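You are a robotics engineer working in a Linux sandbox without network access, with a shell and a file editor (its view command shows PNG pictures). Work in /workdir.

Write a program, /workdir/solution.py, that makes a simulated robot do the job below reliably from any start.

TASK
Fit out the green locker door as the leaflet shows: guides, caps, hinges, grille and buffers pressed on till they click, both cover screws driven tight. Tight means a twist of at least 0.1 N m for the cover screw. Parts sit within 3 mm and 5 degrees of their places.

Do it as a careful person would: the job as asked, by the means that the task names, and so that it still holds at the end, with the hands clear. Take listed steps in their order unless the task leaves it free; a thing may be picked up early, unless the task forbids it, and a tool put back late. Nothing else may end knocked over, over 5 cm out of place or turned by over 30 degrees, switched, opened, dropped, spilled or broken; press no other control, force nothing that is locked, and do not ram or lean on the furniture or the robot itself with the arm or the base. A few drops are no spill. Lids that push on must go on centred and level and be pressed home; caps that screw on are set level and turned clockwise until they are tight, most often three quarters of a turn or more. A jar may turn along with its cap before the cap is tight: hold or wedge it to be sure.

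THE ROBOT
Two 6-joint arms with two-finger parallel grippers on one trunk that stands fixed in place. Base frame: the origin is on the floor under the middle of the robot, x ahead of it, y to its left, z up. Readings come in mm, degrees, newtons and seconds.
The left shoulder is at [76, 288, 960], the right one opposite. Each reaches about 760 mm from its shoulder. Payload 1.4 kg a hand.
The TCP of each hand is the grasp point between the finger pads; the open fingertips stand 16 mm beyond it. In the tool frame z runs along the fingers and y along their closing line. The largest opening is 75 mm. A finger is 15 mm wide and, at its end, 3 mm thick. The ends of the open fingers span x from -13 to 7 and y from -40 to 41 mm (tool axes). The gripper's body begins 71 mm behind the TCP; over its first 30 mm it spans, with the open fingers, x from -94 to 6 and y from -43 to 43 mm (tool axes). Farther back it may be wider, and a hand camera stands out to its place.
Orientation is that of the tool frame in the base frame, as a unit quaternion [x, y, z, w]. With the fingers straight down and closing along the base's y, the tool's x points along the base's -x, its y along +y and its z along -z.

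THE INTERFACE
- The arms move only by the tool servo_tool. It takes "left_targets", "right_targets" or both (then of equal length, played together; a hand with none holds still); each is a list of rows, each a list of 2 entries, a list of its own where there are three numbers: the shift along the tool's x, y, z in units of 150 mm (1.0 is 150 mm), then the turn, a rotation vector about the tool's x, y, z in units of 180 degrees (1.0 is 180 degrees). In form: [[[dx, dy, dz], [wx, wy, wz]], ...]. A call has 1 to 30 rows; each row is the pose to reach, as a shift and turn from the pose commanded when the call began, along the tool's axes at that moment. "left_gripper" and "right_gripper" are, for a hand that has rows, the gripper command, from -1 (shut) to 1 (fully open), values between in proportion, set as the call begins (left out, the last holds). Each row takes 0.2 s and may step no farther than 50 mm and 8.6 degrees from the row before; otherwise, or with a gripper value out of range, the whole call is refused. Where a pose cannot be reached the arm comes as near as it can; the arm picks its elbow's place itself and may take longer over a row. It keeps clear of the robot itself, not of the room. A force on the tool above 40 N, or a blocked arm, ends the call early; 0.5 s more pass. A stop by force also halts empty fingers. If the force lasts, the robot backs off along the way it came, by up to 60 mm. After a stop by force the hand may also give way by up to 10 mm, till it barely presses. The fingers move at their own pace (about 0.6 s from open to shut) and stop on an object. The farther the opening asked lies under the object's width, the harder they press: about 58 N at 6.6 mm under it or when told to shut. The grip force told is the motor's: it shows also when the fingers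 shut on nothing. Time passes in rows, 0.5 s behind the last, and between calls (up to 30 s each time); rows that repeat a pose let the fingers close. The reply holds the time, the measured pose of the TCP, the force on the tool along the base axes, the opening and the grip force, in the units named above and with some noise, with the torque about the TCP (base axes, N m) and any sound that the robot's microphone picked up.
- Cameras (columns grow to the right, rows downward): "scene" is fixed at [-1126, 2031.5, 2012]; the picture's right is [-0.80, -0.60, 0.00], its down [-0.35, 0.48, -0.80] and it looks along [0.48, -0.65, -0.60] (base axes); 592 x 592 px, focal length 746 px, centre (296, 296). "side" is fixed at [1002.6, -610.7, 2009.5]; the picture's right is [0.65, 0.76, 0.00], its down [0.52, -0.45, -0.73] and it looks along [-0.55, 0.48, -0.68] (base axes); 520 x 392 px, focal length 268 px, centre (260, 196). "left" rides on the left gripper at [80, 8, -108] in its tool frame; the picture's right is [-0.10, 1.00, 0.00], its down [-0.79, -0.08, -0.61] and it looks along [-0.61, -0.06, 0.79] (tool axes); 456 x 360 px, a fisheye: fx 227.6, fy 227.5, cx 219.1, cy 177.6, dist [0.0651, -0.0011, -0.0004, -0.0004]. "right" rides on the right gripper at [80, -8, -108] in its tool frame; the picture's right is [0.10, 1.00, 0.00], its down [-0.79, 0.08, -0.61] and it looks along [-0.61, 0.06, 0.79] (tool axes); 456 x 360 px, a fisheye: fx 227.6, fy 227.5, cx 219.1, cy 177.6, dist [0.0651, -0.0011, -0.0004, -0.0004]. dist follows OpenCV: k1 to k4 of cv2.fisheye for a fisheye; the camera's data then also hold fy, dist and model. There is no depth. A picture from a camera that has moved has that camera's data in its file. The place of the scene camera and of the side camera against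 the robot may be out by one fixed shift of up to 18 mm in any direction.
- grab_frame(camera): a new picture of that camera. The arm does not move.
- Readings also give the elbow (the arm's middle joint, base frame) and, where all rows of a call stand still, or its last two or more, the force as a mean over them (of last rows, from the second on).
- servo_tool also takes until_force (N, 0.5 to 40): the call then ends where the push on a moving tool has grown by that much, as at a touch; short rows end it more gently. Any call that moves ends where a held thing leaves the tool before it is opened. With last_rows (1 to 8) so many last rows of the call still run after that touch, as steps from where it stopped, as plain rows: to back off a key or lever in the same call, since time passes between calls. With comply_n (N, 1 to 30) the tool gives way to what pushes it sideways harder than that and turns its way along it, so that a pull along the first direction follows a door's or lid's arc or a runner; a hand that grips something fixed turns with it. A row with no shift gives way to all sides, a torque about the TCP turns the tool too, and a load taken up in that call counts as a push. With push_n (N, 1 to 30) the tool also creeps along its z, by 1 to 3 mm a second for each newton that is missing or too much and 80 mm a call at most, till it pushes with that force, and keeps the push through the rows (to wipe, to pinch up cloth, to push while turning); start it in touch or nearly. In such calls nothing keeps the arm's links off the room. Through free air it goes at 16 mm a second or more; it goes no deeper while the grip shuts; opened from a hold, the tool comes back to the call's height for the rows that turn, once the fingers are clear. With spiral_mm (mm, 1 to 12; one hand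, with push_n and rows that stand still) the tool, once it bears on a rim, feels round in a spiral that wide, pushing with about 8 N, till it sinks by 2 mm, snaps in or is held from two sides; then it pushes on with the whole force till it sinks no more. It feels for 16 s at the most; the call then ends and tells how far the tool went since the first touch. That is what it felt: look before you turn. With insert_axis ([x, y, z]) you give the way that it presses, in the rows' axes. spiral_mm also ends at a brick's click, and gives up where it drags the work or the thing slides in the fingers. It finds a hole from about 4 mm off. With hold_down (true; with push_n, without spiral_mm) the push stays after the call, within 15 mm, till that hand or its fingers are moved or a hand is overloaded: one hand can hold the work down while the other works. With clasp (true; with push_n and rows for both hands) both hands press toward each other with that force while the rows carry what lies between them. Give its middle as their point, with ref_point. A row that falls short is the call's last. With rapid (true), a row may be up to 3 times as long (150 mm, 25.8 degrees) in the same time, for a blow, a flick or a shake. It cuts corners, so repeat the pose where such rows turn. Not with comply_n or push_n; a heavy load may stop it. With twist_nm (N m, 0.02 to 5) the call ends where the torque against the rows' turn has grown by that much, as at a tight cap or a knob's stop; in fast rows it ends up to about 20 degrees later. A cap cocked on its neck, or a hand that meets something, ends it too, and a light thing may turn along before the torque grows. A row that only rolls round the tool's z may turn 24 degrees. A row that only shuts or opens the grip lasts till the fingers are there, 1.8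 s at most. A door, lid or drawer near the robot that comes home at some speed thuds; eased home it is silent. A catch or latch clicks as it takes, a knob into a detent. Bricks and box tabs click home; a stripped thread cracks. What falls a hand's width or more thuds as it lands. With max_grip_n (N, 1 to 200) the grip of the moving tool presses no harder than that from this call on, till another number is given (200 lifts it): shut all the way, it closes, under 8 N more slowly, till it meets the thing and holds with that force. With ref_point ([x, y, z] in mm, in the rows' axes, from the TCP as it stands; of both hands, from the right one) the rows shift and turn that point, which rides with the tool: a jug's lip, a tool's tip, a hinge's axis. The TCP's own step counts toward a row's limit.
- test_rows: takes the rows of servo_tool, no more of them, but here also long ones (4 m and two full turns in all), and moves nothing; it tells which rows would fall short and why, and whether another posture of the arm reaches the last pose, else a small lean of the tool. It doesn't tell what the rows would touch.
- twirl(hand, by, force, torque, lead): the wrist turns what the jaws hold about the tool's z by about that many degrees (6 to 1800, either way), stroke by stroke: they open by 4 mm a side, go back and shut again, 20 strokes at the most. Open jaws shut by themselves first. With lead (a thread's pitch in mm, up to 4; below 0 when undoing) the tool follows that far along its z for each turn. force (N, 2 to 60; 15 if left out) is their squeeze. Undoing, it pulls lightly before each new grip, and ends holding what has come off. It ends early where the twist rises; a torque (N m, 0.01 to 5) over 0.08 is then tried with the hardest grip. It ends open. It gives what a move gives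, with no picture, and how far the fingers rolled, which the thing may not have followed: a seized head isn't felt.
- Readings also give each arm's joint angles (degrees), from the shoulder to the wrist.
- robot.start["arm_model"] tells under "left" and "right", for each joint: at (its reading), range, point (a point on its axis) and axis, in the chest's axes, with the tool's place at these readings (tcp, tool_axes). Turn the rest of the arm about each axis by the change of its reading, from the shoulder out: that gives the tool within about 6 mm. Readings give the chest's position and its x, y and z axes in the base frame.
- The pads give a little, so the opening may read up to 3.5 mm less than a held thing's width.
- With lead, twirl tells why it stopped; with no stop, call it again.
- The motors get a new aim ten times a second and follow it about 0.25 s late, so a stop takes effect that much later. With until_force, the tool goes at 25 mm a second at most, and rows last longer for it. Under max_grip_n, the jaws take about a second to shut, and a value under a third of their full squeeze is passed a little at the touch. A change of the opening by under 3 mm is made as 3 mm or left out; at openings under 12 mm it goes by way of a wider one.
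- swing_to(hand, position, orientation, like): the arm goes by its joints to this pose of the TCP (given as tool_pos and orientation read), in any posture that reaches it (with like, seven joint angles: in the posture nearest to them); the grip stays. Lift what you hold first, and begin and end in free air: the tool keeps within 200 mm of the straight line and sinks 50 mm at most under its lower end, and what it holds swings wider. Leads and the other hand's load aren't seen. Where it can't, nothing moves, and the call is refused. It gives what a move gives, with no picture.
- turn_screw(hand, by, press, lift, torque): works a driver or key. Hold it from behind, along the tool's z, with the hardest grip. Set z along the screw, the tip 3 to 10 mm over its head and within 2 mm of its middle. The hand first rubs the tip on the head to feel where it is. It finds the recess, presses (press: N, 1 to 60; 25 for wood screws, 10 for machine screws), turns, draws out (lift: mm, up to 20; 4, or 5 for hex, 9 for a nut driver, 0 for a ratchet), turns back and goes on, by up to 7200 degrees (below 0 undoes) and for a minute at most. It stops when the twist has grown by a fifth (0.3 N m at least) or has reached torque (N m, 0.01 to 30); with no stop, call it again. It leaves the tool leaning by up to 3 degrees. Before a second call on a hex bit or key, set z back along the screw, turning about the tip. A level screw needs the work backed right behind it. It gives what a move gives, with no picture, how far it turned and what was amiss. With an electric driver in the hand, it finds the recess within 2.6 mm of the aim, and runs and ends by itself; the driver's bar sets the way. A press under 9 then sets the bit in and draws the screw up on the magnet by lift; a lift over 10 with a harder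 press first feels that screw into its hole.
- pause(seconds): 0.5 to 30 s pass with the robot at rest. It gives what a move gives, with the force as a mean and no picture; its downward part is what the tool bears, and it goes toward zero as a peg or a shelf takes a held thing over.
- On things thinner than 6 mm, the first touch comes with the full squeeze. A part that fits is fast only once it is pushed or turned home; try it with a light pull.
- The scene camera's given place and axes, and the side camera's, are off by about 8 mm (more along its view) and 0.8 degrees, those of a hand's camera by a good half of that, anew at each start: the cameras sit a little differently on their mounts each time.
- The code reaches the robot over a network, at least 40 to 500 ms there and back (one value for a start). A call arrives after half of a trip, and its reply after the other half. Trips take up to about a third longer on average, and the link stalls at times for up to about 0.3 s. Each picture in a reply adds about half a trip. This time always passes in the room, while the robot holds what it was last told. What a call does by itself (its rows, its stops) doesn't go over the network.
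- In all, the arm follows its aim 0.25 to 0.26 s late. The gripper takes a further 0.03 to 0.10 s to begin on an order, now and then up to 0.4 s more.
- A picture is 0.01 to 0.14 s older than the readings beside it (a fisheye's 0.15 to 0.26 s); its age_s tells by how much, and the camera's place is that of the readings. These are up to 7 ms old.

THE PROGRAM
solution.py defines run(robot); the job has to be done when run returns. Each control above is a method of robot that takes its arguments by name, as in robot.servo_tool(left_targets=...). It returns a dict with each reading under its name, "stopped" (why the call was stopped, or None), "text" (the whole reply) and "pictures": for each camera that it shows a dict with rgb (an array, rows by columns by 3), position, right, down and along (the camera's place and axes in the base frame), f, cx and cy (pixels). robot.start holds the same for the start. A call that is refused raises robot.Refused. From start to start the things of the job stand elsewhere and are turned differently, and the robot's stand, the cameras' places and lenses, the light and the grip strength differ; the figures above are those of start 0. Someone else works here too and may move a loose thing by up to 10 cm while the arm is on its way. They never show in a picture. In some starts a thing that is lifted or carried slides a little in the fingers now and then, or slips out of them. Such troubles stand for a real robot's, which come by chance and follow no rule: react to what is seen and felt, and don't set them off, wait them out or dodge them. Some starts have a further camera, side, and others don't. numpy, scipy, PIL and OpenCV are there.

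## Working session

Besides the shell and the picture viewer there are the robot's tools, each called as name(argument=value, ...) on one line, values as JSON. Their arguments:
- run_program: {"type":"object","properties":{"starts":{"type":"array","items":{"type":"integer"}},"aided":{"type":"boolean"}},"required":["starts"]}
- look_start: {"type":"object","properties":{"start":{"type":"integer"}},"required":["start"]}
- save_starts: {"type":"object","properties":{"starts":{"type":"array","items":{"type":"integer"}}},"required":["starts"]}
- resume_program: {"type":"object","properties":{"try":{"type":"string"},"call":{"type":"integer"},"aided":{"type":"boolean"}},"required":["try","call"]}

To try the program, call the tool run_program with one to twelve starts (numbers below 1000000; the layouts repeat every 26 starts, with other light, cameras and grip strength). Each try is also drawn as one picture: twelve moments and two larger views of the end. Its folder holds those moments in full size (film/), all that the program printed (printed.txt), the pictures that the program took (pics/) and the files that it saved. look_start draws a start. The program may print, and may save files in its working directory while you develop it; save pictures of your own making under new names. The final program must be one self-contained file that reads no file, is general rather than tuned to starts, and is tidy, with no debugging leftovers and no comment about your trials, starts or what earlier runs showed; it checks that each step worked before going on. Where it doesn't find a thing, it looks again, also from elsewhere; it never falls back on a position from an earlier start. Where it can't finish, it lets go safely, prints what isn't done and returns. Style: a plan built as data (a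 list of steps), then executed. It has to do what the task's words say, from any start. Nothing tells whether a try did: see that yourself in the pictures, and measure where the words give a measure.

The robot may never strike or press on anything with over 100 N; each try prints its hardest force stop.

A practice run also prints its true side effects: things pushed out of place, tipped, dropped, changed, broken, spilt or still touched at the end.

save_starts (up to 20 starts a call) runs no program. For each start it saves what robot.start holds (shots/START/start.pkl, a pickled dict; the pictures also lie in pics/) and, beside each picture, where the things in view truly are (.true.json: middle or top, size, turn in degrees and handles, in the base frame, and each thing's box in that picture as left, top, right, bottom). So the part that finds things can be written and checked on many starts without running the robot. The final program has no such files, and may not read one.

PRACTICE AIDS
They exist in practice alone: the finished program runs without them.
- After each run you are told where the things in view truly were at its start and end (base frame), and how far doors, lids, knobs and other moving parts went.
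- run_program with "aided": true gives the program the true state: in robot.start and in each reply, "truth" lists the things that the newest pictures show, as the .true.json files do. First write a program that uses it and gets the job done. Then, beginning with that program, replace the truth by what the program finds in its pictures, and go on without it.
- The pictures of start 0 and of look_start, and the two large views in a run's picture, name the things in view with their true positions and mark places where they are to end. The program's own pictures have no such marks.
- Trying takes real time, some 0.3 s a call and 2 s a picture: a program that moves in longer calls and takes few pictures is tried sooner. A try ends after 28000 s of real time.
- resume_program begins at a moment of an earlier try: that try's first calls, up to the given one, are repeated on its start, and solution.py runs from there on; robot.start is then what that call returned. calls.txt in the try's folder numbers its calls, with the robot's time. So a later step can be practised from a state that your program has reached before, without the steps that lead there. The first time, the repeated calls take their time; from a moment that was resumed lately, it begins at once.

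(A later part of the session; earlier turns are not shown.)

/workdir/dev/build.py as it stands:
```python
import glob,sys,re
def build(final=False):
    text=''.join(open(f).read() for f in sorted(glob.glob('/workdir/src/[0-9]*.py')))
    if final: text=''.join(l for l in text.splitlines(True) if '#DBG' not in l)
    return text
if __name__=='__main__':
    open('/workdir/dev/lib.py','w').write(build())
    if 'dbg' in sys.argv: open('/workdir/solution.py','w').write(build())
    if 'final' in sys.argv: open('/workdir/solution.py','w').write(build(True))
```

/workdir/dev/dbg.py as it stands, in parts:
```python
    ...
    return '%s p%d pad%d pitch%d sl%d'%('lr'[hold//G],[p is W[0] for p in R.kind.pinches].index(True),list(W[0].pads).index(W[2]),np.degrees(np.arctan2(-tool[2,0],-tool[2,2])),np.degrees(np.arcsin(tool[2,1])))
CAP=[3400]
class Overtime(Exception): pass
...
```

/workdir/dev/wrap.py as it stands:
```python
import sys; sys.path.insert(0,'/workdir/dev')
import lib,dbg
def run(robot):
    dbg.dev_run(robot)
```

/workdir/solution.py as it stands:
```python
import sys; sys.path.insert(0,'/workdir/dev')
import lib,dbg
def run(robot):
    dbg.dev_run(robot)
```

```bash
cd /workdir; cat src/66_routes.py
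```

```text
# ---------------------------------------------------------------- grips and routes

ROLL = 5
RELEASE = 3.5
EASY_REACH = 645
TIP_POINTS = GRIPPERS["left"][1].solids[0].edge_points(5) * (1, 1.15, 1) + 2 * Z
HEEL = Solid([(x, y, z) for x, z in ((-48, -29.5), (-58, -39), (-94, -49), (-94, -68), (-48, -68)) for y in (0, 21)])
SHANK_POINTS = np.concatenate([solid.edge_points(12) for solid in (*GRIPPERS["left"][1].solids[1:3], HEEL)])
BODY_POINTS = np.concatenate([box((-94, 6), span(45), (-101, -68.5)).edge_points(16),
                              box((74, 96), span(19), (-126, -104)).edge_points(10)])


def finger_points(points, *gaps):
    """Points of one finger, on both fingers at these openings."""
    return np.concatenate([(points + Y * np.asarray(gap)[..., None, None] / 2) * (1, side, 1) for gap in gaps for side in BOTH], -2)


class Grips:
    """The ways to hold a kind of part, as poses of the tool in its frame. The pinch lies at one of several places on the pads."""

    def __init__(self, kind):
        rolls = np.array([frame(turn=Y * angle) for angle in range(0, 360, ROLL)])
        ways = [(pinch, side, pad) for pinch in kind.pinches for side in BOTH for pad in pinch.pads]
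        poses, costs = [], []
        for pinch, side, (x, z, cost) in ways:
            poses.append(frame(pinch.centre, turn_onto(Y, side * pinch.axis)) @ rolls @ frame((-x, 0, -z)))
            fingers = carry(poses[-1], finger_points(np.r_[TIP_POINTS, SHANK_POINTS], pinch.width + 1.5))
            room = np.minimum(kind.model.distance(fingers).min(1), kind.model.distance(carry(poses[-1], BODY_POINTS)).min(1) - 3)
            deeper = carry(poses[-1], finger_points(TIP_POINTS + 2.5 * Z, pinch.width + 1.5))
            foot_hidden = (poses[-1][:, :3, 3] * poses[-1][:, :3, 0]).sum(1) > 30
            costs.append(np.where(room > 0, pinch.cost + cost + 0.5 * (kind.model.distance(deeper).min(1) < 0) + 0.4 * foot_hidden, np.inf))
        self.poses, self.costs = np.concatenate(poses), np.concatenate(costs)
        self.axes = np.repeat([pinch.axis for pinch, _, _ in ways], len(rolls), 0)
        self.widths = np.repeat([pinch.width for pinch, _, _ in ways], len(rolls))
        self.ways = ways  #DBG


grips_of = functools.cache(Grips)


class Room:
    """The space that some bodies on the furniture leave for a hand, and the hand's poses that have led to mishaps."""

    def __init__(self, bodies, shunned=None):
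        self.exact, self.shunned = copy.deepcopy(GROUND), [] if shunned is None else shunned
        for body in bodies:
            self.exact.add(*body)
        self.close, self.tight, self.loose = (self.exact.grown(margin) for margin in (1, 2, 5))

    def for_tips(self, tools, *gaps, reliefs=None):
        """How far the fingertips could sink from these poses, with a narrow and with a wide berth."""
        tips = carry(tools, finger_points(TIP_POINTS, *gaps).astype(np.float32))
        return [relief.clearance(tips) for relief in reliefs or (self.tight, self.loose)]

    def for_rest(self, tools, gap):
        """How far the rest of the hand could sink."""
        return np.minimum(*(self.loose.clearance(carry(tools, points.astype(np.float32)))
                            for points in (finger_points(SHANK_POINTS, gap), BODY_POINTS)))

    def cost(self, tools, width):
        opened = min(width + 2 * RELEASE, WIDEST)
        (tips, berth), rest = self.for_tips(tools, width, opened), self.for_rest(tools, opened)
        cost = 0.6 * ramp(tips, 3, -0.5) ** 2 + 0.3 * (berth < -1) + 0.6 * ramp(rest, 12, 2) ** 2
        return np.where((tips > -0.5) & (rest > 2), cost + self.wariness(tools), np.inf)

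    def wariness(self, tools):
        return sum(np.exp(-(((tools - pose) / (0.3, 0.3, 0.3, 15)) ** 2).sum((-2, -1))) for pose in self.shunned)

    def opening(self, tool, width):
        """The widest of some openings around this width for which the fingertips have room."""
        openings = [min(width + 2 * slack, WIDEST) for slack in (8, 6, RELEASE)]
        room = [min(self.for_tips(tool, width, (width + each) / 2, each)[0], self.for_rest(tool, each), 1) for each in openings]
        return next(each for each, clear in zip(openings, room) if clear >= room[-1] - 0.3)

    def free_spots(self, width, highest, count=18):
        """Places on the board, or as high up as the door's floor, with this much bare ground around them, the roomiest first."""
        grid = level_grid(BOARD.low, BOARD.high, 4, 0)
        heights = self.tight.at(grid)
        bare = (cv2.morphologyEx(heights, cv2.MORPH_GRADIENT, np.ones((3, 3))) < 0.5) & (heights > -1) & (heights < highest + 0.2)
        room = cv2.distanceTransform(np.pad(bare, 1).astype(np.uint8), cv2.DIST_L2, 5)[1:-1, 1:-1] * 4 + 4
        spots = []
        while len(spots) < count and room.max() > width:
            spots.append(grid[np.unravel_index(room.argmax(), room.shape)])
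            room[np.linalg.norm(grid - spots[-1], axis=-1) < 65] = 0
        return spots


def ramp(values, start, end):
    return np.clip((values - start) / (end - start), 0, 1)


def reach_cost(arm, tools):
    """How awkward it is for the arm to come down on these poses."""
    above = tools.copy()
    above[:, 2, 3] += 30
    margin = np.minimum(arm.reach(tools)[1], arm.reach(above)[1] + 0.5)
    return np.where(margin > 1, 0.6 * ramp(margin, 12, 1) ** 2, np.inf)


@dataclass
class Holds:
    """Ways to have a part in a hand at some places: which place, which arm and grip, the tool's pose and the cost."""
    places: np.ndarray
    holds: np.ndarray
    tools: np.ndarray
    costs: np.ndarray

    @staticmethod
    def joined(many):
        return Holds(*map(np.concatenate, zip(*(vars(each).values() for each in many))))

    def only(self, chosen):
        return Holds(*(values[chosen] for values in vars(self).values()))


def cheapest(keys, costs, size):
    best = np.full(size, np.inf)
    np.minimum.at(best, keys, costs)
    return best


def holds_at(kind, poses, arms, room, slant):
    """The holds of a part at these poses, with the closing line no steeper than the slant."""
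    grips, poses = grips_of(kind), np.reshape(poses, (-1, 1, 4, 4))
    if kind.symmetry is ROUND:
        spins = np.arctan2(poses[:, 0, 2, 1], poses[:, 0, 2, 0]) + np.pi / 2
        poses = poses @ np.reshape([frame(turn=Z * np.degrees(spin)) for spin in spins], poses.shape)
    poses = (poses @ np.array(kind.symmetry)).reshape(-1, 4, 4).astype(np.float32)
    upward, slopes = (poses[:, 2, :3] @ grips.poses[:, :3, k].T.astype(np.float32) for k in (2, 1))
    needed = (np.arange(len(poses)) % len(kind.symmetry) == 0)[:, None] | (grips.axes[:, 2] == 0)
    rows, picks = np.nonzero((upward < -0.55) & (np.abs(slopes) < np.sin(np.radians(slant))) & np.isfinite(grips.costs) & needed)
    tools = poses[rows] @ grips.poses[picks].astype(np.float32)
    corners = carry(tools, np.array([(6.3, 0, 16.7), (-5.5, 0, 16.7), (96, 0, -104), (-94, 0, -49)], np.float32))
    likely = np.flatnonzero(GROUND.clearance(corners) > -4)
    costs = np.full((len(arms), len(tools)), np.inf)
    costs[:, likely] = [reach_cost(arm, tools[likely]) for arm in arms]
    for width in np.unique(grips.widths):
        mine = np.flatnonzero(np.isfinite(costs).any(0) & (grips.widths[picks] == width))
        for some in np.array_split(mine, 1 + len(mine) // 500):
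            costs[:, some] += room.cost(tools[some], width)
    costs += grips.costs[picks] + 0.25 * (upward[rows, picks] + 1) + 1.5 * np.abs(slopes[rows, picks])
    hands, chosen = np.nonzero(np.isfinite(costs))
    return Holds(rows[chosen] // len(kind.symmetry), hands * len(grips.poses) + picks[chosen], tools[chosen], costs[hands, chosen])


class Routes:
    """The cheapest ways to bring a part from any hold to one of its goals, with put-downs on the way where they help."""

    LEG = 1.2

    def __init__(self, kind, goals, arms, room, highest=FLOOR, pressed=False):
        self.kind, self.arms, self.room, self.highest, self.grips = kind, arms, room, highest, grips_of(kind)
        self.size = len(arms) * len(self.grips.poses)
        self.goals, self.stops, self.spots, self.rests = [pose for pose, _ in goals], None, [], None
        self.ends = holds_at(kind, self.goals, arms, room, 45)
        self.ends.costs += np.array([cost for _, cost in goals])[self.ends.places] + (2.5 if pressed else 0.4) * (strut(self.ends.tools) / 45) ** 2
        self.to_go = cheapest(self.ends.holds, self.ends.costs, self.size)

    def allow_stops(self):
        kind, poses, steadiness = self.kind, [], []
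        width = min(kind.model.radius, np.median(kind.model.high - kind.model.low) / 2 + 12)
        self.spots = self.room.free_spots(width, self.highest) or self.room.free_spots(width / 2, self.highest)
        for spot in self.spots:
            for rest, steady in kind.rests:
                for pose in kind.headings(rest, 15) if steady > 10 else ():
                    pose = shifted(pose, spot + Z * self.room.exact.at(spot))
                    points = carry(pose, kind.filling[::7])
                    if np.ptp(self.room.loose.at(points)) < 0.5 and np.ptp(self.room.exact.at(points)) < 0.5:
                        poses.append(pose)
                        steadiness.append(steady)
        picks = holds_at(kind, poses, self.arms, self.room, 37 if kind.name == "hinge" else 12)
        steady, rolls, drops = np.array(steadiness)[picks.places], 360 // ROLL, []
        for tilt in range(-3, 4):
            drop = picks.only(steady * 0.5 > abs(tilt) * ROLL * (1 + (steady < 15)))
            drop.holds += (drop.holds + tilt) % rolls - drop.holds % rolls
            drop.costs += self.LEG + (3 + 20 * abs(tilt)) / np.array(steadiness)[drop.places] * 0.5
            drops.append(drop.only(np.isfinite(self.grips.costs[drop.holds % len(self.grips.poses)])))
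        self.stops, direct = Holds.joined(drops), self.to_go
        for _ in range(5):
            onward = cheapest(picks.places, picks.costs + self.to_go[picks.holds], len(poses))
            self.to_go = np.minimum(direct, cheapest(self.stops.holds, self.stops.costs + onward[self.stops.places], self.size))
        self.stops.costs += onward[self.stops.places]
        self.rests = np.reshape(poses, (-1, 4, 4)), onward

    def best_pick(self, pose):
        """The cost of the best route from this pose, its first hold and the tool's pose for that."""
        picks = holds_at(self.kind, [pose], self.arms, self.room, 37)
        if not len(picks.costs):
            return np.inf, None, None
        if self.stops is None and (picks.costs + self.to_go[picks.holds]).min() > self.LEG + 0.8:
            self.allow_stops()
        costs = picks.costs + self.to_go[picks.holds]
        return costs.min(), picks.holds[costs.argmin()], squared(picks.tools[costs.argmin()])

    def best_place(self, hold):
        """Where a part in this hold goes next: its pose, and the number of the goal, or None for a put-down."""
        offers = [(each.costs[k], each, k) for each in (self.ends, self.stops) if each is not None
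                  for k in np.flatnonzero(each.holds == hold)]
        cost, each, k = min(offers, key=first, default=(np.inf, None, None))
        if np.isinf(cost):
            return None, None
        return squared(each.tools[k]) @ inverse(self.grips.poses[hold % len(self.grips.poses)]), each.places[k] if each is self.ends else None

    def onward_costs(self, poses):
        """The cost of going on after a part is let go in these poses, all over one spot."""
        rests, onward = self.rests
        near = np.linalg.norm(carry(rests, self.kind.centre[None])[:, 0, :2] - carry(poses[0], self.kind.centre)[:2], axis=1) < 5
        turns = (rests[near, None] @ np.array(self.kind.symmetry))[..., :3, :3]
        angles = np.degrees(np.arccos(np.clip((np.einsum("pij,rsij->prs", poses[:, :3, :3], turns).max(2) - 1) / 2, -1, 1)))
        return np.min(onward[near] + angles / 15, axis=1, initial=10)

    def any_place(self, arm):
        """A pose on free ground in which the hand can leave its load, however it holds it, and from which a route goes on."""
        if self.stops is None:
            self.allow_stops()
        load, kind, room, offers = arm.load, self.kind, self.room, []
        floors = np.array([(rest @ turn)[2, :3] for rest, steadiness in kind.rests for turn in kind.symmetry if steadiness > -1])
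        for lean, spot in itertools.product(range(-35, 51, 5), self.spots):
            poses = np.array([frame(turn=leaning(heading, lean)) @ load.pose for heading in range(-150, 151, 15)])
            poses[:, :3, 3] += spot - carry(poses, kind.centre[None])[:, 0]
            points = carry(poses, kind.skin[::3])
            poses[:, 2, 3] -= room.exact.clearance(points)
            tools = poses @ inverse(load.pose)
            drops = np.maximum(0, 0.5 - room.for_tips(tools, load.width, load.width + 2 * RELEASE)[0])
            tools[:, 2, 3] += drops
            tilt = np.degrees(np.arccos(np.clip(floors @ poses[0, 2, :3], -1, 1).max()))
            costs = (reach_cost(arm, tools) + room.cost(tools, load.width) + np.ptp(room.loose.at(points), axis=1)
                     + drops / 3 + tilt / 25 + abs(lean - 5) / 100 + 0.7 * self.onward_costs(poses))
            offers.append((costs.min(), tools[costs.argmin()] @ load.pose))
        cost, pose = min(offers, key=first, default=(np.inf, None))
        log(" any place %.1f" % cost)  #DBG
        if np.isinf(cost):
            raise Trouble(f"there is no room to lay the {kind.name} down")
        return pose


def on_pads(points, inset):
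    """Which points, in the tool's frame, lie between the pads by at least the inset."""
    x, z = points[..., 0], points[..., 2]
    return (x < 6.3 - inset) & (z < 16 - inset) & (z > -12) & (x - z > -21.5 + 1.4 * inset)


def rough_grips(part, arms, room, bias=0):
    """Grips that need not fit a part's faces, for getting it out of a tight place: cost, arm, tool's pose and opening.

    With a bias, one finger comes down close along the part, to get between it and a wall."""
    kind = part.kind
    points = carry(part.pose, kind.filling[np.random.default_rng(0).permutation(len(kind.filling))[:900]]).astype(np.float32)
    found = []
    for heading in range(0, 360, 12):
        ahead, leans = rot(heading * Z)[:, 0], np.array(list(itertools.product(range(-40, 53, 6), range(-28, 29, 7))))
        turns = np.array([frame(turn=rot(heading * Z) @ rot(roll * X) @ leaning(0, pitch)) for pitch, roll in leans], np.float32)
        for along in np.linspace(-1, 1, 7) * min(0.7 * kind.model.radius, 14):
            tools, middle = turns.copy(), part.centre + along * ahead
            near = points[np.abs((points - middle) @ ahead) < 9]
            if len(near) < 20:
                continue
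            tools[:, :3, 3] = middle - tools[:, :3, :3] @ (0, 0, 12)
            across = (near - tools[:, None, :3, 3]) @ tools[:, :3, 1:2]
            tools[:, :3, 3] += tools[:, :3, 1] * ((across.max(1) + across.min(1)) / 2 + bias)
            gaps = np.ptp(across, axis=1)[:, 0] + 6
            sinks = np.minimum(room.for_tips(tools, gaps - 8, gaps, reliefs=[room.exact if bias else room.close])[0] - 0.8, room.for_rest(tools, gaps) - 2)
            tools[:, 2, 3] -= np.minimum(sinks, 3)
            reaches = np.array([reach_cost(arm, tools) for arm in arms])
            for k in np.flatnonzero(np.isfinite(reaches).any(0) & (gaps < WIDEST)):
                local = carry(inverse(tools[k]), points)
                held, around = local[on_pads(local, 1)], local[on_pads(local, -2.5)]
                if len(held) < 15:
                    continue
                sides = [held[side * held[:, 1] > (side * held[:, 1]).max() - 0.7] for side in BOTH]
                line = sides[0].mean(0) - sides[1].mean(0)
                wedge = max((side * around[:, 1]).max() - (side * held[:, 1]).max() for side in BOTH)
                spare = gaps[k] / 2 - np.abs(around[:, 1]).max()
                cost = (angle_between(line, Y) / 25) ** 2 + (wedge / 1.3) ** 2 + 8 / np.sqrt(len(held)) + abs(leans[k, 1]) / 50 + abs(along) / 30
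                if spare + 0.7 * abs(bias) > 1.5 and line[1] > 3:
                    found.append((cost + reaches[:, k].min() + room.wariness(tools[k]), arms[reaches[:, k].argmin()], squared(tools[k]), gaps[k]))
    found = sorted(found, key=first)[:150]
    return sorted(((cost + 0.5 * sum(tips < 0 for tips in room.for_tips(tool, gap, gap + 3)), arm, tool, gap)
                   for cost, arm, tool, gap in found), key=first)


def remoteness(arms, spot):
    """How far a spot lies beyond the easy reach of both arms."""
    return min(np.linalg.norm(arm.outward(spot)) for arm in arms) - EASY_REACH


def easing_shifts(part, arms, room):
    """Free ways along the ground to where a part would be nearer or less hemmed in, each with what it gains."""
    points, berths = carry(part.pose, part.kind.skin), [room.exact.grown(margin) for margin in (3, 6, 9, 12)]

    def hardship(shift):
        hemmed = sum(np.mean(berth.at(points + shift) > points[:, 2].min() + 3) for berth in berths)
        return max(remoteness(arms, part.centre + shift), 0) / 20 + hemmed + np.linalg.norm(shift) / 250

    for heading in range(0, 360, 20):
        way = rot(heading * Z)[:, 0]
        free = [way * length for length in (10, 25, 60, 120) if GROUND.at(part.centre + way * (length + 14)) >= TABLE
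                and room.exact.clearance(points + np.linspace(way * 4, way * length, 12)[:, None]).min() > -2]
        if free:
            shift = min(free, key=hardship)
            yield hardship(0 * Z) - hardship(shift), shift


def shoves(part, arms, room):
    """Ways to shove a part with the shut fingertips: cost, arm, tool's first pose, its stroke, and whether it wipes over the top."""
    points, found = carry(part.pose, part.kind.skin) - part.centre, []
    top, crowded = points[points[:, 2] > points[:, 2].max() - 0.5].mean(0) * (1, 1, 0), copy.deepcopy(room.close)
    crowded.add(*part.body)
    for (gain, shift), arm in itertools.product(list(easing_shifts(part, arms, room)), arms):
        way, outward = unit(shift), unit(arm.outward(part.centre))
        angles = np.mgrid[-45:46:15, 0:61:4, -90:91:15].reshape(3, -1).T
        turns = turn_onto(X, outward) @ Rotation.from_euler("ZYZ", angles * (1, -1, 1), degrees=True).as_matrix() @ DOWN
        starts = [(((points @ way).min() - gap) * way + beyond * outward, shift + (gap - 3) * way, gap / 40 - beyond / 15)
                  for gap, beyond in itertools.product((5, 9, 13), (0, 4))]
        for spot, stroke, cost in starts + [(top, 12 * way, 0)]:
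            tools = np.tile(np.eye(4), (len(turns), 1, 1))
            tools[:, :3, :3] = turns
            tools[:, :3, 3] = part.centre + spot + (points[:, 2].min() + 4) * Z - turns @ (0.4, 0, 15.5)
            near = np.flatnonzero(arm.reach(tools)[1] > 1)[::1 + 4 * (remoteness([arm], part.centre) < 0)]
            if gain <= 0 or not len(near):
                continue
            tools = tools[near]
            later = [frame(stroke * share) @ tools for share in (0, 0.3, 0.6, 1)]
            rise = np.maximum(2 - np.min([room.for_rest(each, 0) for each in later], 0), 1 - room.for_tips(later[-1], 0, reliefs=[room.close])[0])
            start = np.maximum(rise, 1 - room.for_tips(tools, 0, reliefs=[crowded])[0])
            tools[:, 2, 3] += start
            lifted = (room.for_tips(tools, 0, reliefs=[room.close])[0] < 1.1) & (start > rise + 2)
            costs = (np.maximum(reach_cost(arm, tools), reach_cost(arm, frame(stroke) @ tools)) + room.wariness(tools) - gain + cost
                     + 3 * (np.maximum(rise, 0) / np.ptp(points[:, 2])) ** 2 + np.clip((start - rise) / 2, 0, 1) + (start - rise) / 12
                     + 1.5 * lifted + np.abs(angles[near]) @ (1 / 300, 1 / 200, 1 / 400))
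            best = costs.argmin()
            found.append((costs[best], arm, tools[best], stroke, start[best] > rise[best] + 2))
    return sorted((each for each in found if np.isfinite(each[0])), key=first)
```

```bash
cd /workdir; cat src/70_survey.py src/50_arm.py
```

```text
# ---------------------------------------------------------------- the bench

# Poses of the left hand, mirrored for the right: place, heading, lean, opening.
# The first views are given in the robot's frame, the others in the kit's.
FIRST_VIEWS = [((440, 130, 970), -20, 30, 75), ((430, -20, 950), -60, 28, 45), ((500, 30, 940), -30, 38, 75),
               ((520, 250, 980), -10, 35, 75), ((350, -100, 990), -55, 25, 75)]
DOOR_VIEWS = [((-130, 0, 110), -85, 15, 30), ((-70, 120, 100), 25, 20, 50),
              ((-120, 130, 90), -40, -10, 10), ((-10, 90, 80), -80, 35, 75), ((60, 70, 90), -15, 35, 75)]
BOARD_VIEWS = [((60, 250, 110), 0, 30, 75), ((50, 420, 110), 5, 30, 75), ((-30, 400, 130), 0, 8, 75),
               ((-30, 250, 130), -5, 8, 75), ((-170, 90, 130), -15, 0, 75), ((-175, 250, 130), -5, 0, 75),
               ((-175, 400, 130), 0, 0, 75)]
IN_SIGHT = np.array([(5, 0, 45), (45, 0, 40), (5, 0, 90), (60, 0, 80), (10, 0, 150), (90, 0, 130), (10, 0, 230)])
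DETOURS = [np.array([0, -lift, lift * tuck, 0, 0, 0]) for lift in range(0, 44, 4) for tuck in (0, 0.5)]


@dataclass
class Load:
    """A part in a hand: its pose in the tool's frame, the doubt about that, and the width between the pads."""
    part: Part
    pose: np.ndarray
    doubt: np.ndarray
    width: float
    hold: int | None = None


class Bench:
    """Both arms, what they have seen of the kit, and how they get about over it."""

    def __init__(self, robot):
        self.robot = robot
        self.arms = [Arm(robot, hand) for hand in HANDS]
        self.parts, self.ground = [], GROUND

    def bodies(self, *without):
        """The parts that lie or sit somewhere."""
        without += tuple(arm.load.part for arm in self.arms if arm.load)
        return [part.body for part in self.parts if part not in without]

    def headroom(self, arm, room, tools, *gaps):
        """How far a hand and its load could sink from these poses."""
        points = [finger_points(np.r_[TIP_POINTS, SHANK_POINTS], *gaps), BODY_POINTS]
        if arm.load:
            points.append(carry(arm.load.pose, arm.load.part.kind.skin))
        return room.loose.clearance(carry(tools, np.concatenate(points)))

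    def overhead(self, arm, room, pose, *gaps):
        """The pose raised till the hand is well clear, as far as the arm reaches."""
        poses = np.array([shifted(pose, rise * Z) for rise in range(0, 84, 4)])
        wanted = np.ceil((14 - self.headroom(arm, room, pose, *gaps)) / 4)
        return poses[int(np.clip(wanted, 0, max(0, np.cumprod(arm.reach(poses)[1] > 0.3).sum() - 1)))]

    def cross(self, arm, room, joints, opening=None, **options):
        """Rise, and swing to these joint readings on a way that clears the room."""
        gaps = arm.gap, arm.gap if opening is None else opening
        above = self.overhead(arm, room, arm.pose, *gaps)
        if above[2, 3] > arm.pose[2, 3] + 1:
            arm.glide(above, 70, still=0)
        best = []
        for detour in DETOURS:
            stops = np.clip([arm.joints + detour, joints + detour], JOINT_LOW, JOINT_HIGH)
            way = np.concatenate([np.linspace(arm.joints, stops[0], 4), np.linspace(*stops, 24), np.linspace(stops[1], joints, 4)])
            tools = np.array([arm.predict(each, 0)[0] for each in way])
            spare = self.headroom(arm, room, tools, *gaps)
            needed = np.min([spare[k] - 4 + 0.2 * np.linalg.norm(tools[:, :3, 3] - tools[k, :3, 3], axis=1) for k in (0, -1)], 0)
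            best.append((min(0, (spare - np.minimum(needed, 30)).min()), stops if detour.any() else []))
            if best[-1][0] == 0:
                break
        log("   way", len(best), "%.0f" % max(best, key=first)[0])  #DBG
        arm.swing(*max(best, key=first)[1], joints, opening=opening, **options)

    def park(self, arm):
        if not arm.parked:
            self.cross(arm, Room(self.bodies()), solve(arm.hand, frame((200, SIDE[arm.hand] * 450, 980), leaning(0, -5)))[0])
            arm.parked = True

    def travel(self, arm, pose, opening=None):
        """Bring a hand down to a pose and to rest there, with the other one out of its way."""
        self.park(self.arms[arm is self.arms[0]])
        room, step = Room(self.bodies()), offset(pose, arm.pose)
        if np.linalg.norm(step[:2]) > 8 or np.linalg.norm(step[3:]) > 5:
            above = self.overhead(arm, room, pose, arm.gap, arm.gap if opening is None else opening)
            if above[2, 3] < pose[2, 3] + 1:
                return self.cross(arm, room, arm.joints_for(pose), opening, still=3)
            self.cross(arm, room, arm.joints_for(above), opening)
        arm.glide(pose, opening=opening, still=3)

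    def snap(self, arm):
        reply = self.robot.grab_frame(camera=arm.hand)
        return View(arm, reply["pictures"][arm.hand])

    def locate(self, view, scales=(4, 4, 2, 2, 1, 1)):
        """Find where the hand truly is from its newest view, and let the arm learn from it."""
        arm, guess = view.arm, view.pose
        held = [(arm.load.part.kind.model, guess @ arm.load.pose)] if arm.load else []
        information, agreement = fit_view(view, LANDMARKS, self.bodies() + held, arm.uncertainty() * 1.5, scales)
        arm.learn(view.pose, information)
        log("   look", offset(view.pose, guess), "ok %.2f" % agreement)  #DBG
        return view

    def look(self, arm):
        return self.locate(self.snap(arm))

    def evidence(self, view, *without):
        return Evidence(view, FURNITURE + self.bodies(*without), self.ground)

    def viewpoint(self, arm, place, heading, lean):
        """The nearest pose to this one, mirrored for a right hand, that the arm reaches with ease."""
        pose = frame(np.multiply(place, (1, SIDE[arm.hand], 1)), leaning(SIDE[arm.hand] * heading, lean))
        outward = unit(arm.outward(pose[:3, 3]))
        poses = [nudged(pose, np.r_[-outward * 3 * k, np.cross(outward, Z) * k]) for k in range(-6, 50)]
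        margins = arm.reach(np.array(poses))[1]
        return poses[np.argmin(np.abs(np.arange(-6, 50)) + 100 * np.maximum(5 - margins, 0))]

    def find_door(self, arm):
        """Find the kit from above, and from there a first guess at the arm's errors."""
        side, views, kit = SIDE[arm.hand], [], None
        for place, heading, lean, opening in FIRST_VIEWS:
            if kit is None:
                arm.swing(solve(arm.hand, frame(np.multiply(place, (1, side, 1)), leaning(side * heading, lean)))[0],
                          opening=opening, still=3)
                views.append(self.snap(arm))
                if len(views) >= 3:
                    fit_mount(arm, views)
                    kit = find_kit(views)
        if kit is None:
            raise Trouble("the door is not in sight")
        arm.base = inverse(kit)
        for view in views * 2:
            arm.forget(view.joints)
            arm.joints, arm.slack, arm.residue = view.joints, view.slack, np.zeros(6)
            view.pose = arm.pose
            self.locate(view, (8, 8, 8, 8, 4, 4, 4, 2, 2, 1, 1))
        return views

    def survey(self):
        """Let each arm learn its errors over the door and look over its side of the board, then find the parts."""
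        self.parts, views = [], []
        for arm, other in (self.arms, self.arms[::-1]):
            self.park(other)
            mine = self.find_door(arm)
            for *pose, opening in DOOR_VIEWS + BOARD_VIEWS:
                arm.swing(arm.joints_for(self.viewpoint(arm, *pose)), opening=opening, still=3)
                mine.append(self.snap(arm))
                if len(mine) == 6:
                    fit_mount(arm, mine)
                self.locate(mine[-1], (8, 8, 4, 4, 4, 2, 2, 1, 1))
            views += mine
        evidence = [self.evidence(view) for view in views]
        self.parts.append(find_leaflet(evidence))
        for each in evidence:
            each.add(self.parts[0].body)
        self.find(evidence, ["screwdriver"] + [step.name for step in PLAN if step.action == "fit"])

    def find(self, evidence, names, *area, **options):
        """Add the named parts that the evidence shows to the known ones, with a close look at the doubtful ones."""
        looked, found = [], []

        def closer(spot):
            views = [each.view for each in evidence
                     if np.linalg.norm(each.view.camera[:3, 3] - spot) < 190 and each.view.sees(spot[None])[0]]
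            known = len(views)
            if all(np.linalg.norm(spot - other) > 25 for other in looked):
                looked.append(spot)
                for _ in range(max(1, 2 - known)):
                    views += self.look_at(spot, views)
            return [self.evidence(view) for view in views[known:]]

        for part in find_parts(evidence, names, closer, *area, **options):
            self.parts.append(part)
            found.append(part)
        return found

    def look_at(self, spot, earlier, nearest=0):
        """A view of a spot, as close and steep as can be, and from another side than the earlier views."""
        room, offers = Room(self.bodies()), []
        turns = np.array([frame(turn=leaning(heading, lean)) for heading in range(-150, 151, 15) for lean in range(-24, 50, 8)])
        tools = np.concatenate([frame(spot) @ turns @ frame(-point) for point in IN_SIGHT if point[2] >= nearest])
        for arm in self.arms:
            eyes = (tools @ arm.mount)[:, :3, 3] - spot
            worth = np.sqrt(np.maximum(unit(eyes)[:, 2], 0)) / np.linalg.norm(eyes, axis=1) * (1.0 if arm.parked else 1.2)
            for view in earlier:
                worth *= np.minimum(1, 0.3 + np.linalg.norm(eyes + spot - view.camera[:3, 3], axis=1) / 160)
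            worth *= (reach_cost(arm, tools) < 0.5) & (self.headroom(arm, room, tools, WIDEST) > 20)
            offers.append((worth.max(), arm, tools[worth.argmax()]))
        worth, arm, tool = max(offers, key=first)
        if worth <= 0:
            return []
        self.travel(arm, tool, WIDEST)
        return [self.look(arm)]

    def sweeps(self, spot):
        """Ever wider looks for a thing that was last at this spot, if anywhere: new views, the area that they cover,
        and how plainly the thing has to show."""
        if spot is not None:
            spot, views = np.r_[np.clip(spot[:2], *WORKTOP), FLOOR], []
            for _ in range(3):
                views += self.look_at(spot, views)
            yield views, spot[:2] - 130, spot[:2] + 130, 0.9
            yield [view for side in (X, Y, -X, -Y) for view in self.look_at(spot + 85 * side, [], 80)], spot[:2] - 190, spot[:2] + 190, 0.85
        for shift, turn, plain in (((20, -60, -15), 25, 0.8), ((-10, 50, -15), -25, 0.6)):
            views = []
            for arm in self.arms:
                for place, heading, lean, _ in DOOR_VIEWS[-2:] + BOARD_VIEWS:
                    self.travel(arm, self.viewpoint(arm, np.add(place, shift), heading + turn, lean), WIDEST)
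                    views.append(self.look(arm))
            yield views, *WORKTOP, plain

    def search(self, name, lost=None):
        """Find a loose part anew, first around the place where it was lost."""
        self.parts, evidence = [part for part in self.parts if part is not lost], []
        self.ground = Ground(part.body for part in self.parts if part.fitted)
        for views, low, high, plain in self.sweeps(lost and lost.centre):
            evidence = evidence[-12:] + [self.evidence(view) for view in views]
            found = evidence and self.find(evidence, [name], low, high, plain=plain)
            if lost and evidence and not found:
                stayed = refined(lost.kind, lost.pose, best_views(evidence, lost.centre[None], 4), (4, 2, 2, 1, 1))
                found = [stayed] if stayed.plainness > plain - 0.15 else []
                self.parts += found
            if found:
                found[0].seen_close = True
                return found[0]
        raise Trouble(f"a {name} is nowhere to be seen")


# ---------------------------------------------------------------- the arms

FRICTION = np.array([0.04, 0.25, 0.08, 0.45, 0.38, 0.5])
BACKLASH = np.array([0.16, 0.05, 0.03, 0.04, 0.08, 0.08])
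STICKINESS = np.array([0.3, 0.6, 0.3, 2.5, 2.5, 0.8])
STIFFNESS = np.array([76, 76, 76, 3, 3, 3.0])
BEARING = (0.15, 0.3, 0.45, 0.6, 0.72, 0.84, 0.93, 1, 1, 1, 1, 0.75, 0.5, 0.25, 0, 0, 0)
JOINT_SCATTER = np.array([0.1, 0.05, 0.05, 0.08, 0.12, 0.12])
POSE_SCATTER = np.diag([0.4, 0.4, 0.4, 0.1, 0.1, 0.1]) ** 2
ERROR_SPREADS = np.r_[1, 1.5, 1.5, 3, 2, 2.5, 2, 2, 3, 0.5, 0.7, 0.4, 15, 15, 15, 0.6, 1, 2, 0.04, 0.1, 0.3, 1, [0.4] * 6]
WIDEST = 75.0
TOUCH = 13.0
STRUT = unit((44, 0, 240))
LEVEL = np.array([1, 1, 0, 0, 0, 1])


class Trouble(Exception):
    """The job cannot go on."""


class Mishap(Trouble):
    """A move did not go as it should, and may be tried again."""


class Arm:
    """An arm with its hand. It learns from the hand's pictures where it truly stands in the kit's frame."""

    def __init__(self, robot, hand):
        self.robot, self.hand = robot, hand
        self.base = np.eye(4)
        self.errors, self.doubt = np.zeros(len(ERROR_SPREADS)), np.diag(ERROR_SPREADS ** 2)
        self.sightings = []
        self.drag, self.slack, self.residue = np.zeros(6), np.zeros(6), np.zeros(6)
        self.joints = joint_angles(hand, robot.start)
        self.read(robot.start)
        picture = robot.start["pictures"][hand]
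        self.lens = Lens(picture)
        self.mount = inverse(self.read_pose) @ camera_pose(picture)
        self.cast = np.array([0, -0.06, 4.8], np.float32)
        self.load, self.parked, self.clicked = None, False, False

    def read(self, reply):
        self.reply = reply
        self.gap = reply[f"{self.hand}_finger_gap"]
        self.force = np.array(reply[f"{self.hand}_contact_force"])
        self.read_pose = frame(reply[f"{self.hand}_tool_pos"],
                               Rotation.from_quat(reply[f"{self.hand}_orientation"]).as_matrix())
        joints = joint_angles(self.hand, reply)
        tool, points, axes = forward(self.hand, joints)
        slopes = jacobian(tool, points, axes)[:3]
        joints += slopes.T @ np.linalg.solve(slopes @ slopes.T + 0.5 * np.eye(3), self.read_pose[:3, 3] - tool[:3, 3])
        self.slack = np.clip(self.slack - (joints - self.joints), -BACKLASH, BACKLASH)
        self.residue = self.residue * np.exp(-np.abs(joints - self.joints).max() / 60)
        self.joints = joints

    def predict(self, joints, slack):
        """The true pose of the hand at these joint readings, and its slopes by the errors of the arm."""
        zero, mount, base, sag, play = np.split(self.errors, (6, 12, 18, 22))
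        torques = gravity_torques(*forward(self.hand, joints))
        tool, points, axes = forward(self.hand, joints + zero + np.r_[0, sag, 0] * torques + (1 + play) * slack)
        stand = nudged(self.base, base, carry(self.base, shoulder(self.hand)))
        pose = stand @ tool @ frame(mount[:3], mount[3:])
        slopes = jacobian(pose, carry(stand, points), axes @ stand[:3, :3].T)
        return pose, np.c_[slopes, lever(np.zeros(3), pose[:3, :3]), lever(pose[:3, 3] - carry(stand, shoulder(self.hand))),
                           (slopes * torques)[:, 1:5], slopes * slack]

    @property
    def pose(self):
        return nudged(self.predict(self.joints, self.slack)[0], self.residue)

    def uncertainty(self):
        slopes = self.predict(self.joints, self.slack)[1]
        return slopes @ self.doubt @ slopes.T + scatter(slopes)

    def learn(self, pose, information):
        """Take in a pose of the hand that a picture gave, with what the picture alone says about it."""
        slopes = self.predict(self.joints, self.slack)[1]
        weight = np.linalg.inv(np.eye(6) + information @ scatter(slopes)) @ information
        pull = np.linalg.solve(self.uncertainty(), offset(pose, self.pose))
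        measured = nudged(pose, np.linalg.solve(information + 1e-2 * np.eye(6), pull))
        self.sightings = self.sightings[:16] + self.sightings[16:][-30:] + [(self.joints, self.slack, measured, weight)]
        for _ in range(3 if len(self.sightings) < 4 else 1):
            total, push = np.diag(ERROR_SPREADS ** -2.0), -self.errors / ERROR_SPREADS ** 2
            for joints, slack, seen, trust in self.sightings:
                expected, slopes = self.predict(joints, slack)
                miss = offset(seen, expected)
                trust = trust / (1 + miss @ trust @ miss / 40 * (len(self.sightings) >= 4))
                total, push = total + slopes.T @ trust @ slopes, push + slopes.T @ trust @ miss
            self.doubt = np.linalg.inv(total)
            self.errors = self.errors + self.doubt @ push
        expected, slopes = self.predict(self.joints, self.slack)
        loose = JOINT_SCATTER ** 2 * (slopes[:, :6].T @ np.linalg.solve(scatter(slopes), offset(pose, expected)))
        self.slack = np.clip(self.slack + loose, -BACKLASH, BACKLASH)
        self.residue = offset(pose, self.predict(self.joints, self.slack)[0])

    def forget(self, joints):
        self.sightings = [sighting for sighting in self.sightings if sighting[0] is not joints]

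    def outward(self, spot):
        """The level way from the arm's upright axis to a spot."""
        return (spot - carry(self.base, shoulder(self.hand) + 60 * X) - self.errors[12:15]) * (1, 1, 0)

    def reach(self, poses):
        """Joint readings for these true poses, roughly, and how far inside the arm's range they lie."""
        zero, mount, base, sag, _ = np.split(self.errors, (6, 12, 18, 22))
        stand = nudged(self.base, base, carry(self.base, shoulder(self.hand)))
        return solve(self.hand, inverse(stand) @ poses @ inverse(frame(mount[:3], mount[3:])),
                     zero + np.r_[0, sag, 0] * [0, 13, 6.5, 0.5, 0, 0])

    def joints_for(self, pose):
        """The joint readings that bring the hand from where it is to this true pose."""
        aim = pose
        for _ in range(2):
            joints = self.reach(aim)[0]
            aim = nudged(aim, offset(pose, nudged(self.predict(joints, self.slack)[0], self.residue)))
        joints = self.reach(aim)[0]
        slack = np.clip(self.slack - (joints - self.joints) * 2, -BACKLASH, BACKLASH)
        return joints - (slack - self.slack) * (1 + self.errors[22:])

    def call(self, rows, opening=None, **options):
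        """Move through these poses, given from the present one. False if a push or a twist was stopped."""
        if opening is not None:
            options[f"{self.hand}_gripper"] = float(np.clip(2 * opening / WIDEST - 1, -1, 1))
        rows = [[(row[:3, 3] / 150).tolist(), (rotvec(row) / 180).tolist()] for row in rows]
        try:
            self.read(self.robot.servo_tool(**{f"{self.hand}_targets": rows}, **options))
        except self.robot.Refused as refusal:
            raise Mishap(str(refusal)) from refusal
        trace(self, rows, options)  #DBG
        self.parked, self.clicked = False, self.clicked or "snap" in self.reply["text"].partition("heard:")[2]
        if self.reply["stopped"] and not options.keys() & {"twist_nm", "push_n"}:
            raise Mishap(self.reply["stopped"])
        return not self.reply["stopped"]

    def follow(self, path, still=1, **options):
        """Go through these joint readings, one to a row, leading each joint by its friction."""
        for first in range(0, len(path), 24):
            aim, last, rows = forward(self.hand, self.joints + FRICTION * self.drag)[0], self.joints, [np.eye(4)]
            for joints in path[first:first + 24]:
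                self.drag, last = np.clip(self.drag + (joints - last) / 0.08, -1, 1), joints
                rows.append(inverse(aim) @ forward(self.hand, joints + FRICTION * self.drag)[0])
            steps = [blend(a, b, k / n) for a, b in itertools.pairwise(rows)
                     for n in [rows_between(a, b, 49, 8.4)] for k in range(1, n + 1)]
            steps += steps[-1:] * still * (first + 24 >= len(path))
            if not self.call(steps[:30], **options):
                return False
        return True

    def glide(self, pose, speed=60, **options):
        """Go along a straight line to a true pose, at about this many mm a second."""
        start = self.pose
        shares = eased(rows_between(start, pose, speed / 5, min(5, speed / 15)))
        return self.follow([self.joints_for(blend(start, pose, share)) for share in shares], **options)

    def rise(self, shift):
        """Get clear of what was touched. The arm's springs may take up much of the first move."""
        goal = shifted(self.pose, shift)
        for _ in range(3):
            if offset(goal, self.pose)[2] > 6:
                self.glide(goal, 40, still=3)

    def swing(self, *stops, **options):
        """Go by the joints through these readings."""
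        path = []
        for start, end in itertools.pairwise((self.joints, *stops)):
            poses = [forward(self.hand, joints)[0] for joints in np.linspace(start, end, 9)]
            rows = max(rows_between(a, b, 38 / 8, 6.5 / 8) for a, b in itertools.pairwise(poses))
            path += [start + (end - start) * share for share in eased(rows)]
        return self.follow(path, **options)

    def creep(self, aim, shift=(0, 0, 0), span=40):
        """Take one small step: on by this shift, and part of the way to the aim that the last step missed.

        The sticky wrist joints are spared, unless a miss in heading matters for a load of this span."""
        weights = np.r_[1, 1, 1, 0.7, 0.7, np.radians(span)]
        slopes = self.predict(self.joints, self.slack)[1][:, :6] * weights[:, None]
        step = 0.7 * np.linalg.solve(slopes.T @ slopes + np.diag(STICKINESS ** 2), slopes.T @ (weights * offset(aim, self.pose)))
        step += self.reach(shifted(aim, shift))[0] - self.reach(aim)[0]
        step -= (np.clip(self.slack - 2 * step, -BACKLASH, BACKLASH) - self.slack) * (1 + self.errors[22:])
        step[2] = max(step[2], min(0, ELBOW_STRAIGHT + LEAST_BEND - 1 - self.joints[2]))
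        self.drag = np.clip(self.drag + step / FRICTION, -1, 1)
        row = inverse(forward(self.hand, self.joints)[0]) @ forward(self.hand, self.joints + step)[0]
        count = rows_between(np.eye(4), row, 6, 3)
        self.call([blend(np.eye(4), row, (k + 1) / count) for k in range(count)])

    def ease_to(self, aim, span=40, up=Z):
        """Come down on a pose in small steps, each of which corrects the last. Gives the height at which it ends."""
        height = offset(self.pose, aim)[:3] @ up
        for above, below in itertools.pairwise(np.linspace(height, 0, int(abs(height) / 1.6) + 2)):
            if self.force[2] < TOUCH:
                self.creep(shifted(aim, above * up), (below - above) * up, span)
        for _ in range(3):
            if self.force[2] < TOUCH and np.linalg.norm(offset(self.pose, aim)[:3] * (1, 1, 0.6)) > 0.9:
                self.creep(aim, span=span)
        log("   eased", offset(self.pose, aim), "TOUCH" * int(self.force[2] >= TOUCH))  #DBG
        return offset(self.pose, aim)[2]

    def wait(self, rows=1, **options):
        return self.call([np.eye(4)] * rows, **options)

    def downward(self, force):
        """The options that make a move press straight down with this force."""
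        return {"push_n": float(force), "insert_axis": (-self.pose[2, :3]).tolist()}

    def push(self, force, rows=8, **options):
        return self.wait(rows, **self.downward(min(force, 33 * np.cos(np.radians(strut(self.pose))))), **options)

    def bear(self, force, point):
        """Press straight down at a point of the tool's frame, and let up again.

        Each joint's spring is wound up by its own share of the load, so that the soft wrist neither gives way nor slides."""
        tool, points, axes = forward(self.hand, self.joints)
        wound = -force * jacobian(tool @ frame(point), points, axes)[2] / STIFFNESS
        with contextlib.suppress(Mishap):
            self.call([inverse(tool) @ forward(self.hand, self.joints + share * wound)[0] for share in BEARING])

    def wipe(self, goal):
        """Slide the hand to a pose while it presses lightly, asking for more till the soft wrist has truly followed."""
        start, asked, gain = self.pose, np.zeros(6), 1.0
        for _ in range(9 + rows_between(start, goal, 7, 90)):
            before, step = self.pose, offset(goal, self.pose) * LEVEL
            if within(step, 0.8, 1.5) or step[:2] @ offset(goal, start)[:2] < 0:
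                break
            step[:2] *= min(gain, 7 / (np.linalg.norm(step[:2]) + 1e-6))
            self.glide(nudged(before, step), 10, still=2, **self.downward(2))
            followed = offset(self.pose, before)[:2] @ step[:2] > 0.4 * step[:2] @ step[:2]
            asked, gain = asked + step, 1.0 if followed else 1.7 * gain
        log("   wiped", offset(goal, start), offset(self.pose, start), asked)  #DBG
        excess = (asked - offset(self.pose, start)) * LEVEL
        if not within(excess, 4, 4):
            self.glide(nudged(self.pose, -0.6 * excess), 25, **self.downward(2))


def strut(tools):
    """The slant of the line from the soft wrist to the fingertips. A hand that presses down pushes along it."""
    return np.degrees(np.arccos(-tools[..., 2, :3] @ STRUT))


def scatter(slopes):
    return POSE_SCATTER + slopes[:, :6] * JOINT_SCATTER ** 2 @ slopes[:, :6].T


def rows_between(a, b, shift, turn):
    step = offset(b, a)
    return max(1, int(np.ceil(max(np.linalg.norm(step[:3]) / shift, np.linalg.norm(step[3:]) / turn))))


def eased(rows):
    """Shares of a way, row by row, with no step longer than one of so many even ones; it starts and ends softly."""
    steps = np.r_[[0.5] * (rows > 2), np.ones(rows - (rows > 1)), [0.5, 0.15] if rows > 1 else []]
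    return np.cumsum(steps) / steps.sum()


def camera_pose(picture):
    return squared(frame(picture["position"], np.array([picture["right"], picture["down"], picture["along"]]).T))
```

```bash
cd /workdir/dev; sed -i 's/CAP=\[3400\]/CAP=[3900]/' dbg.py; python build.py; cp wrap.py ../solution.py; python -c "import lib"
```

```text
(no output)
```

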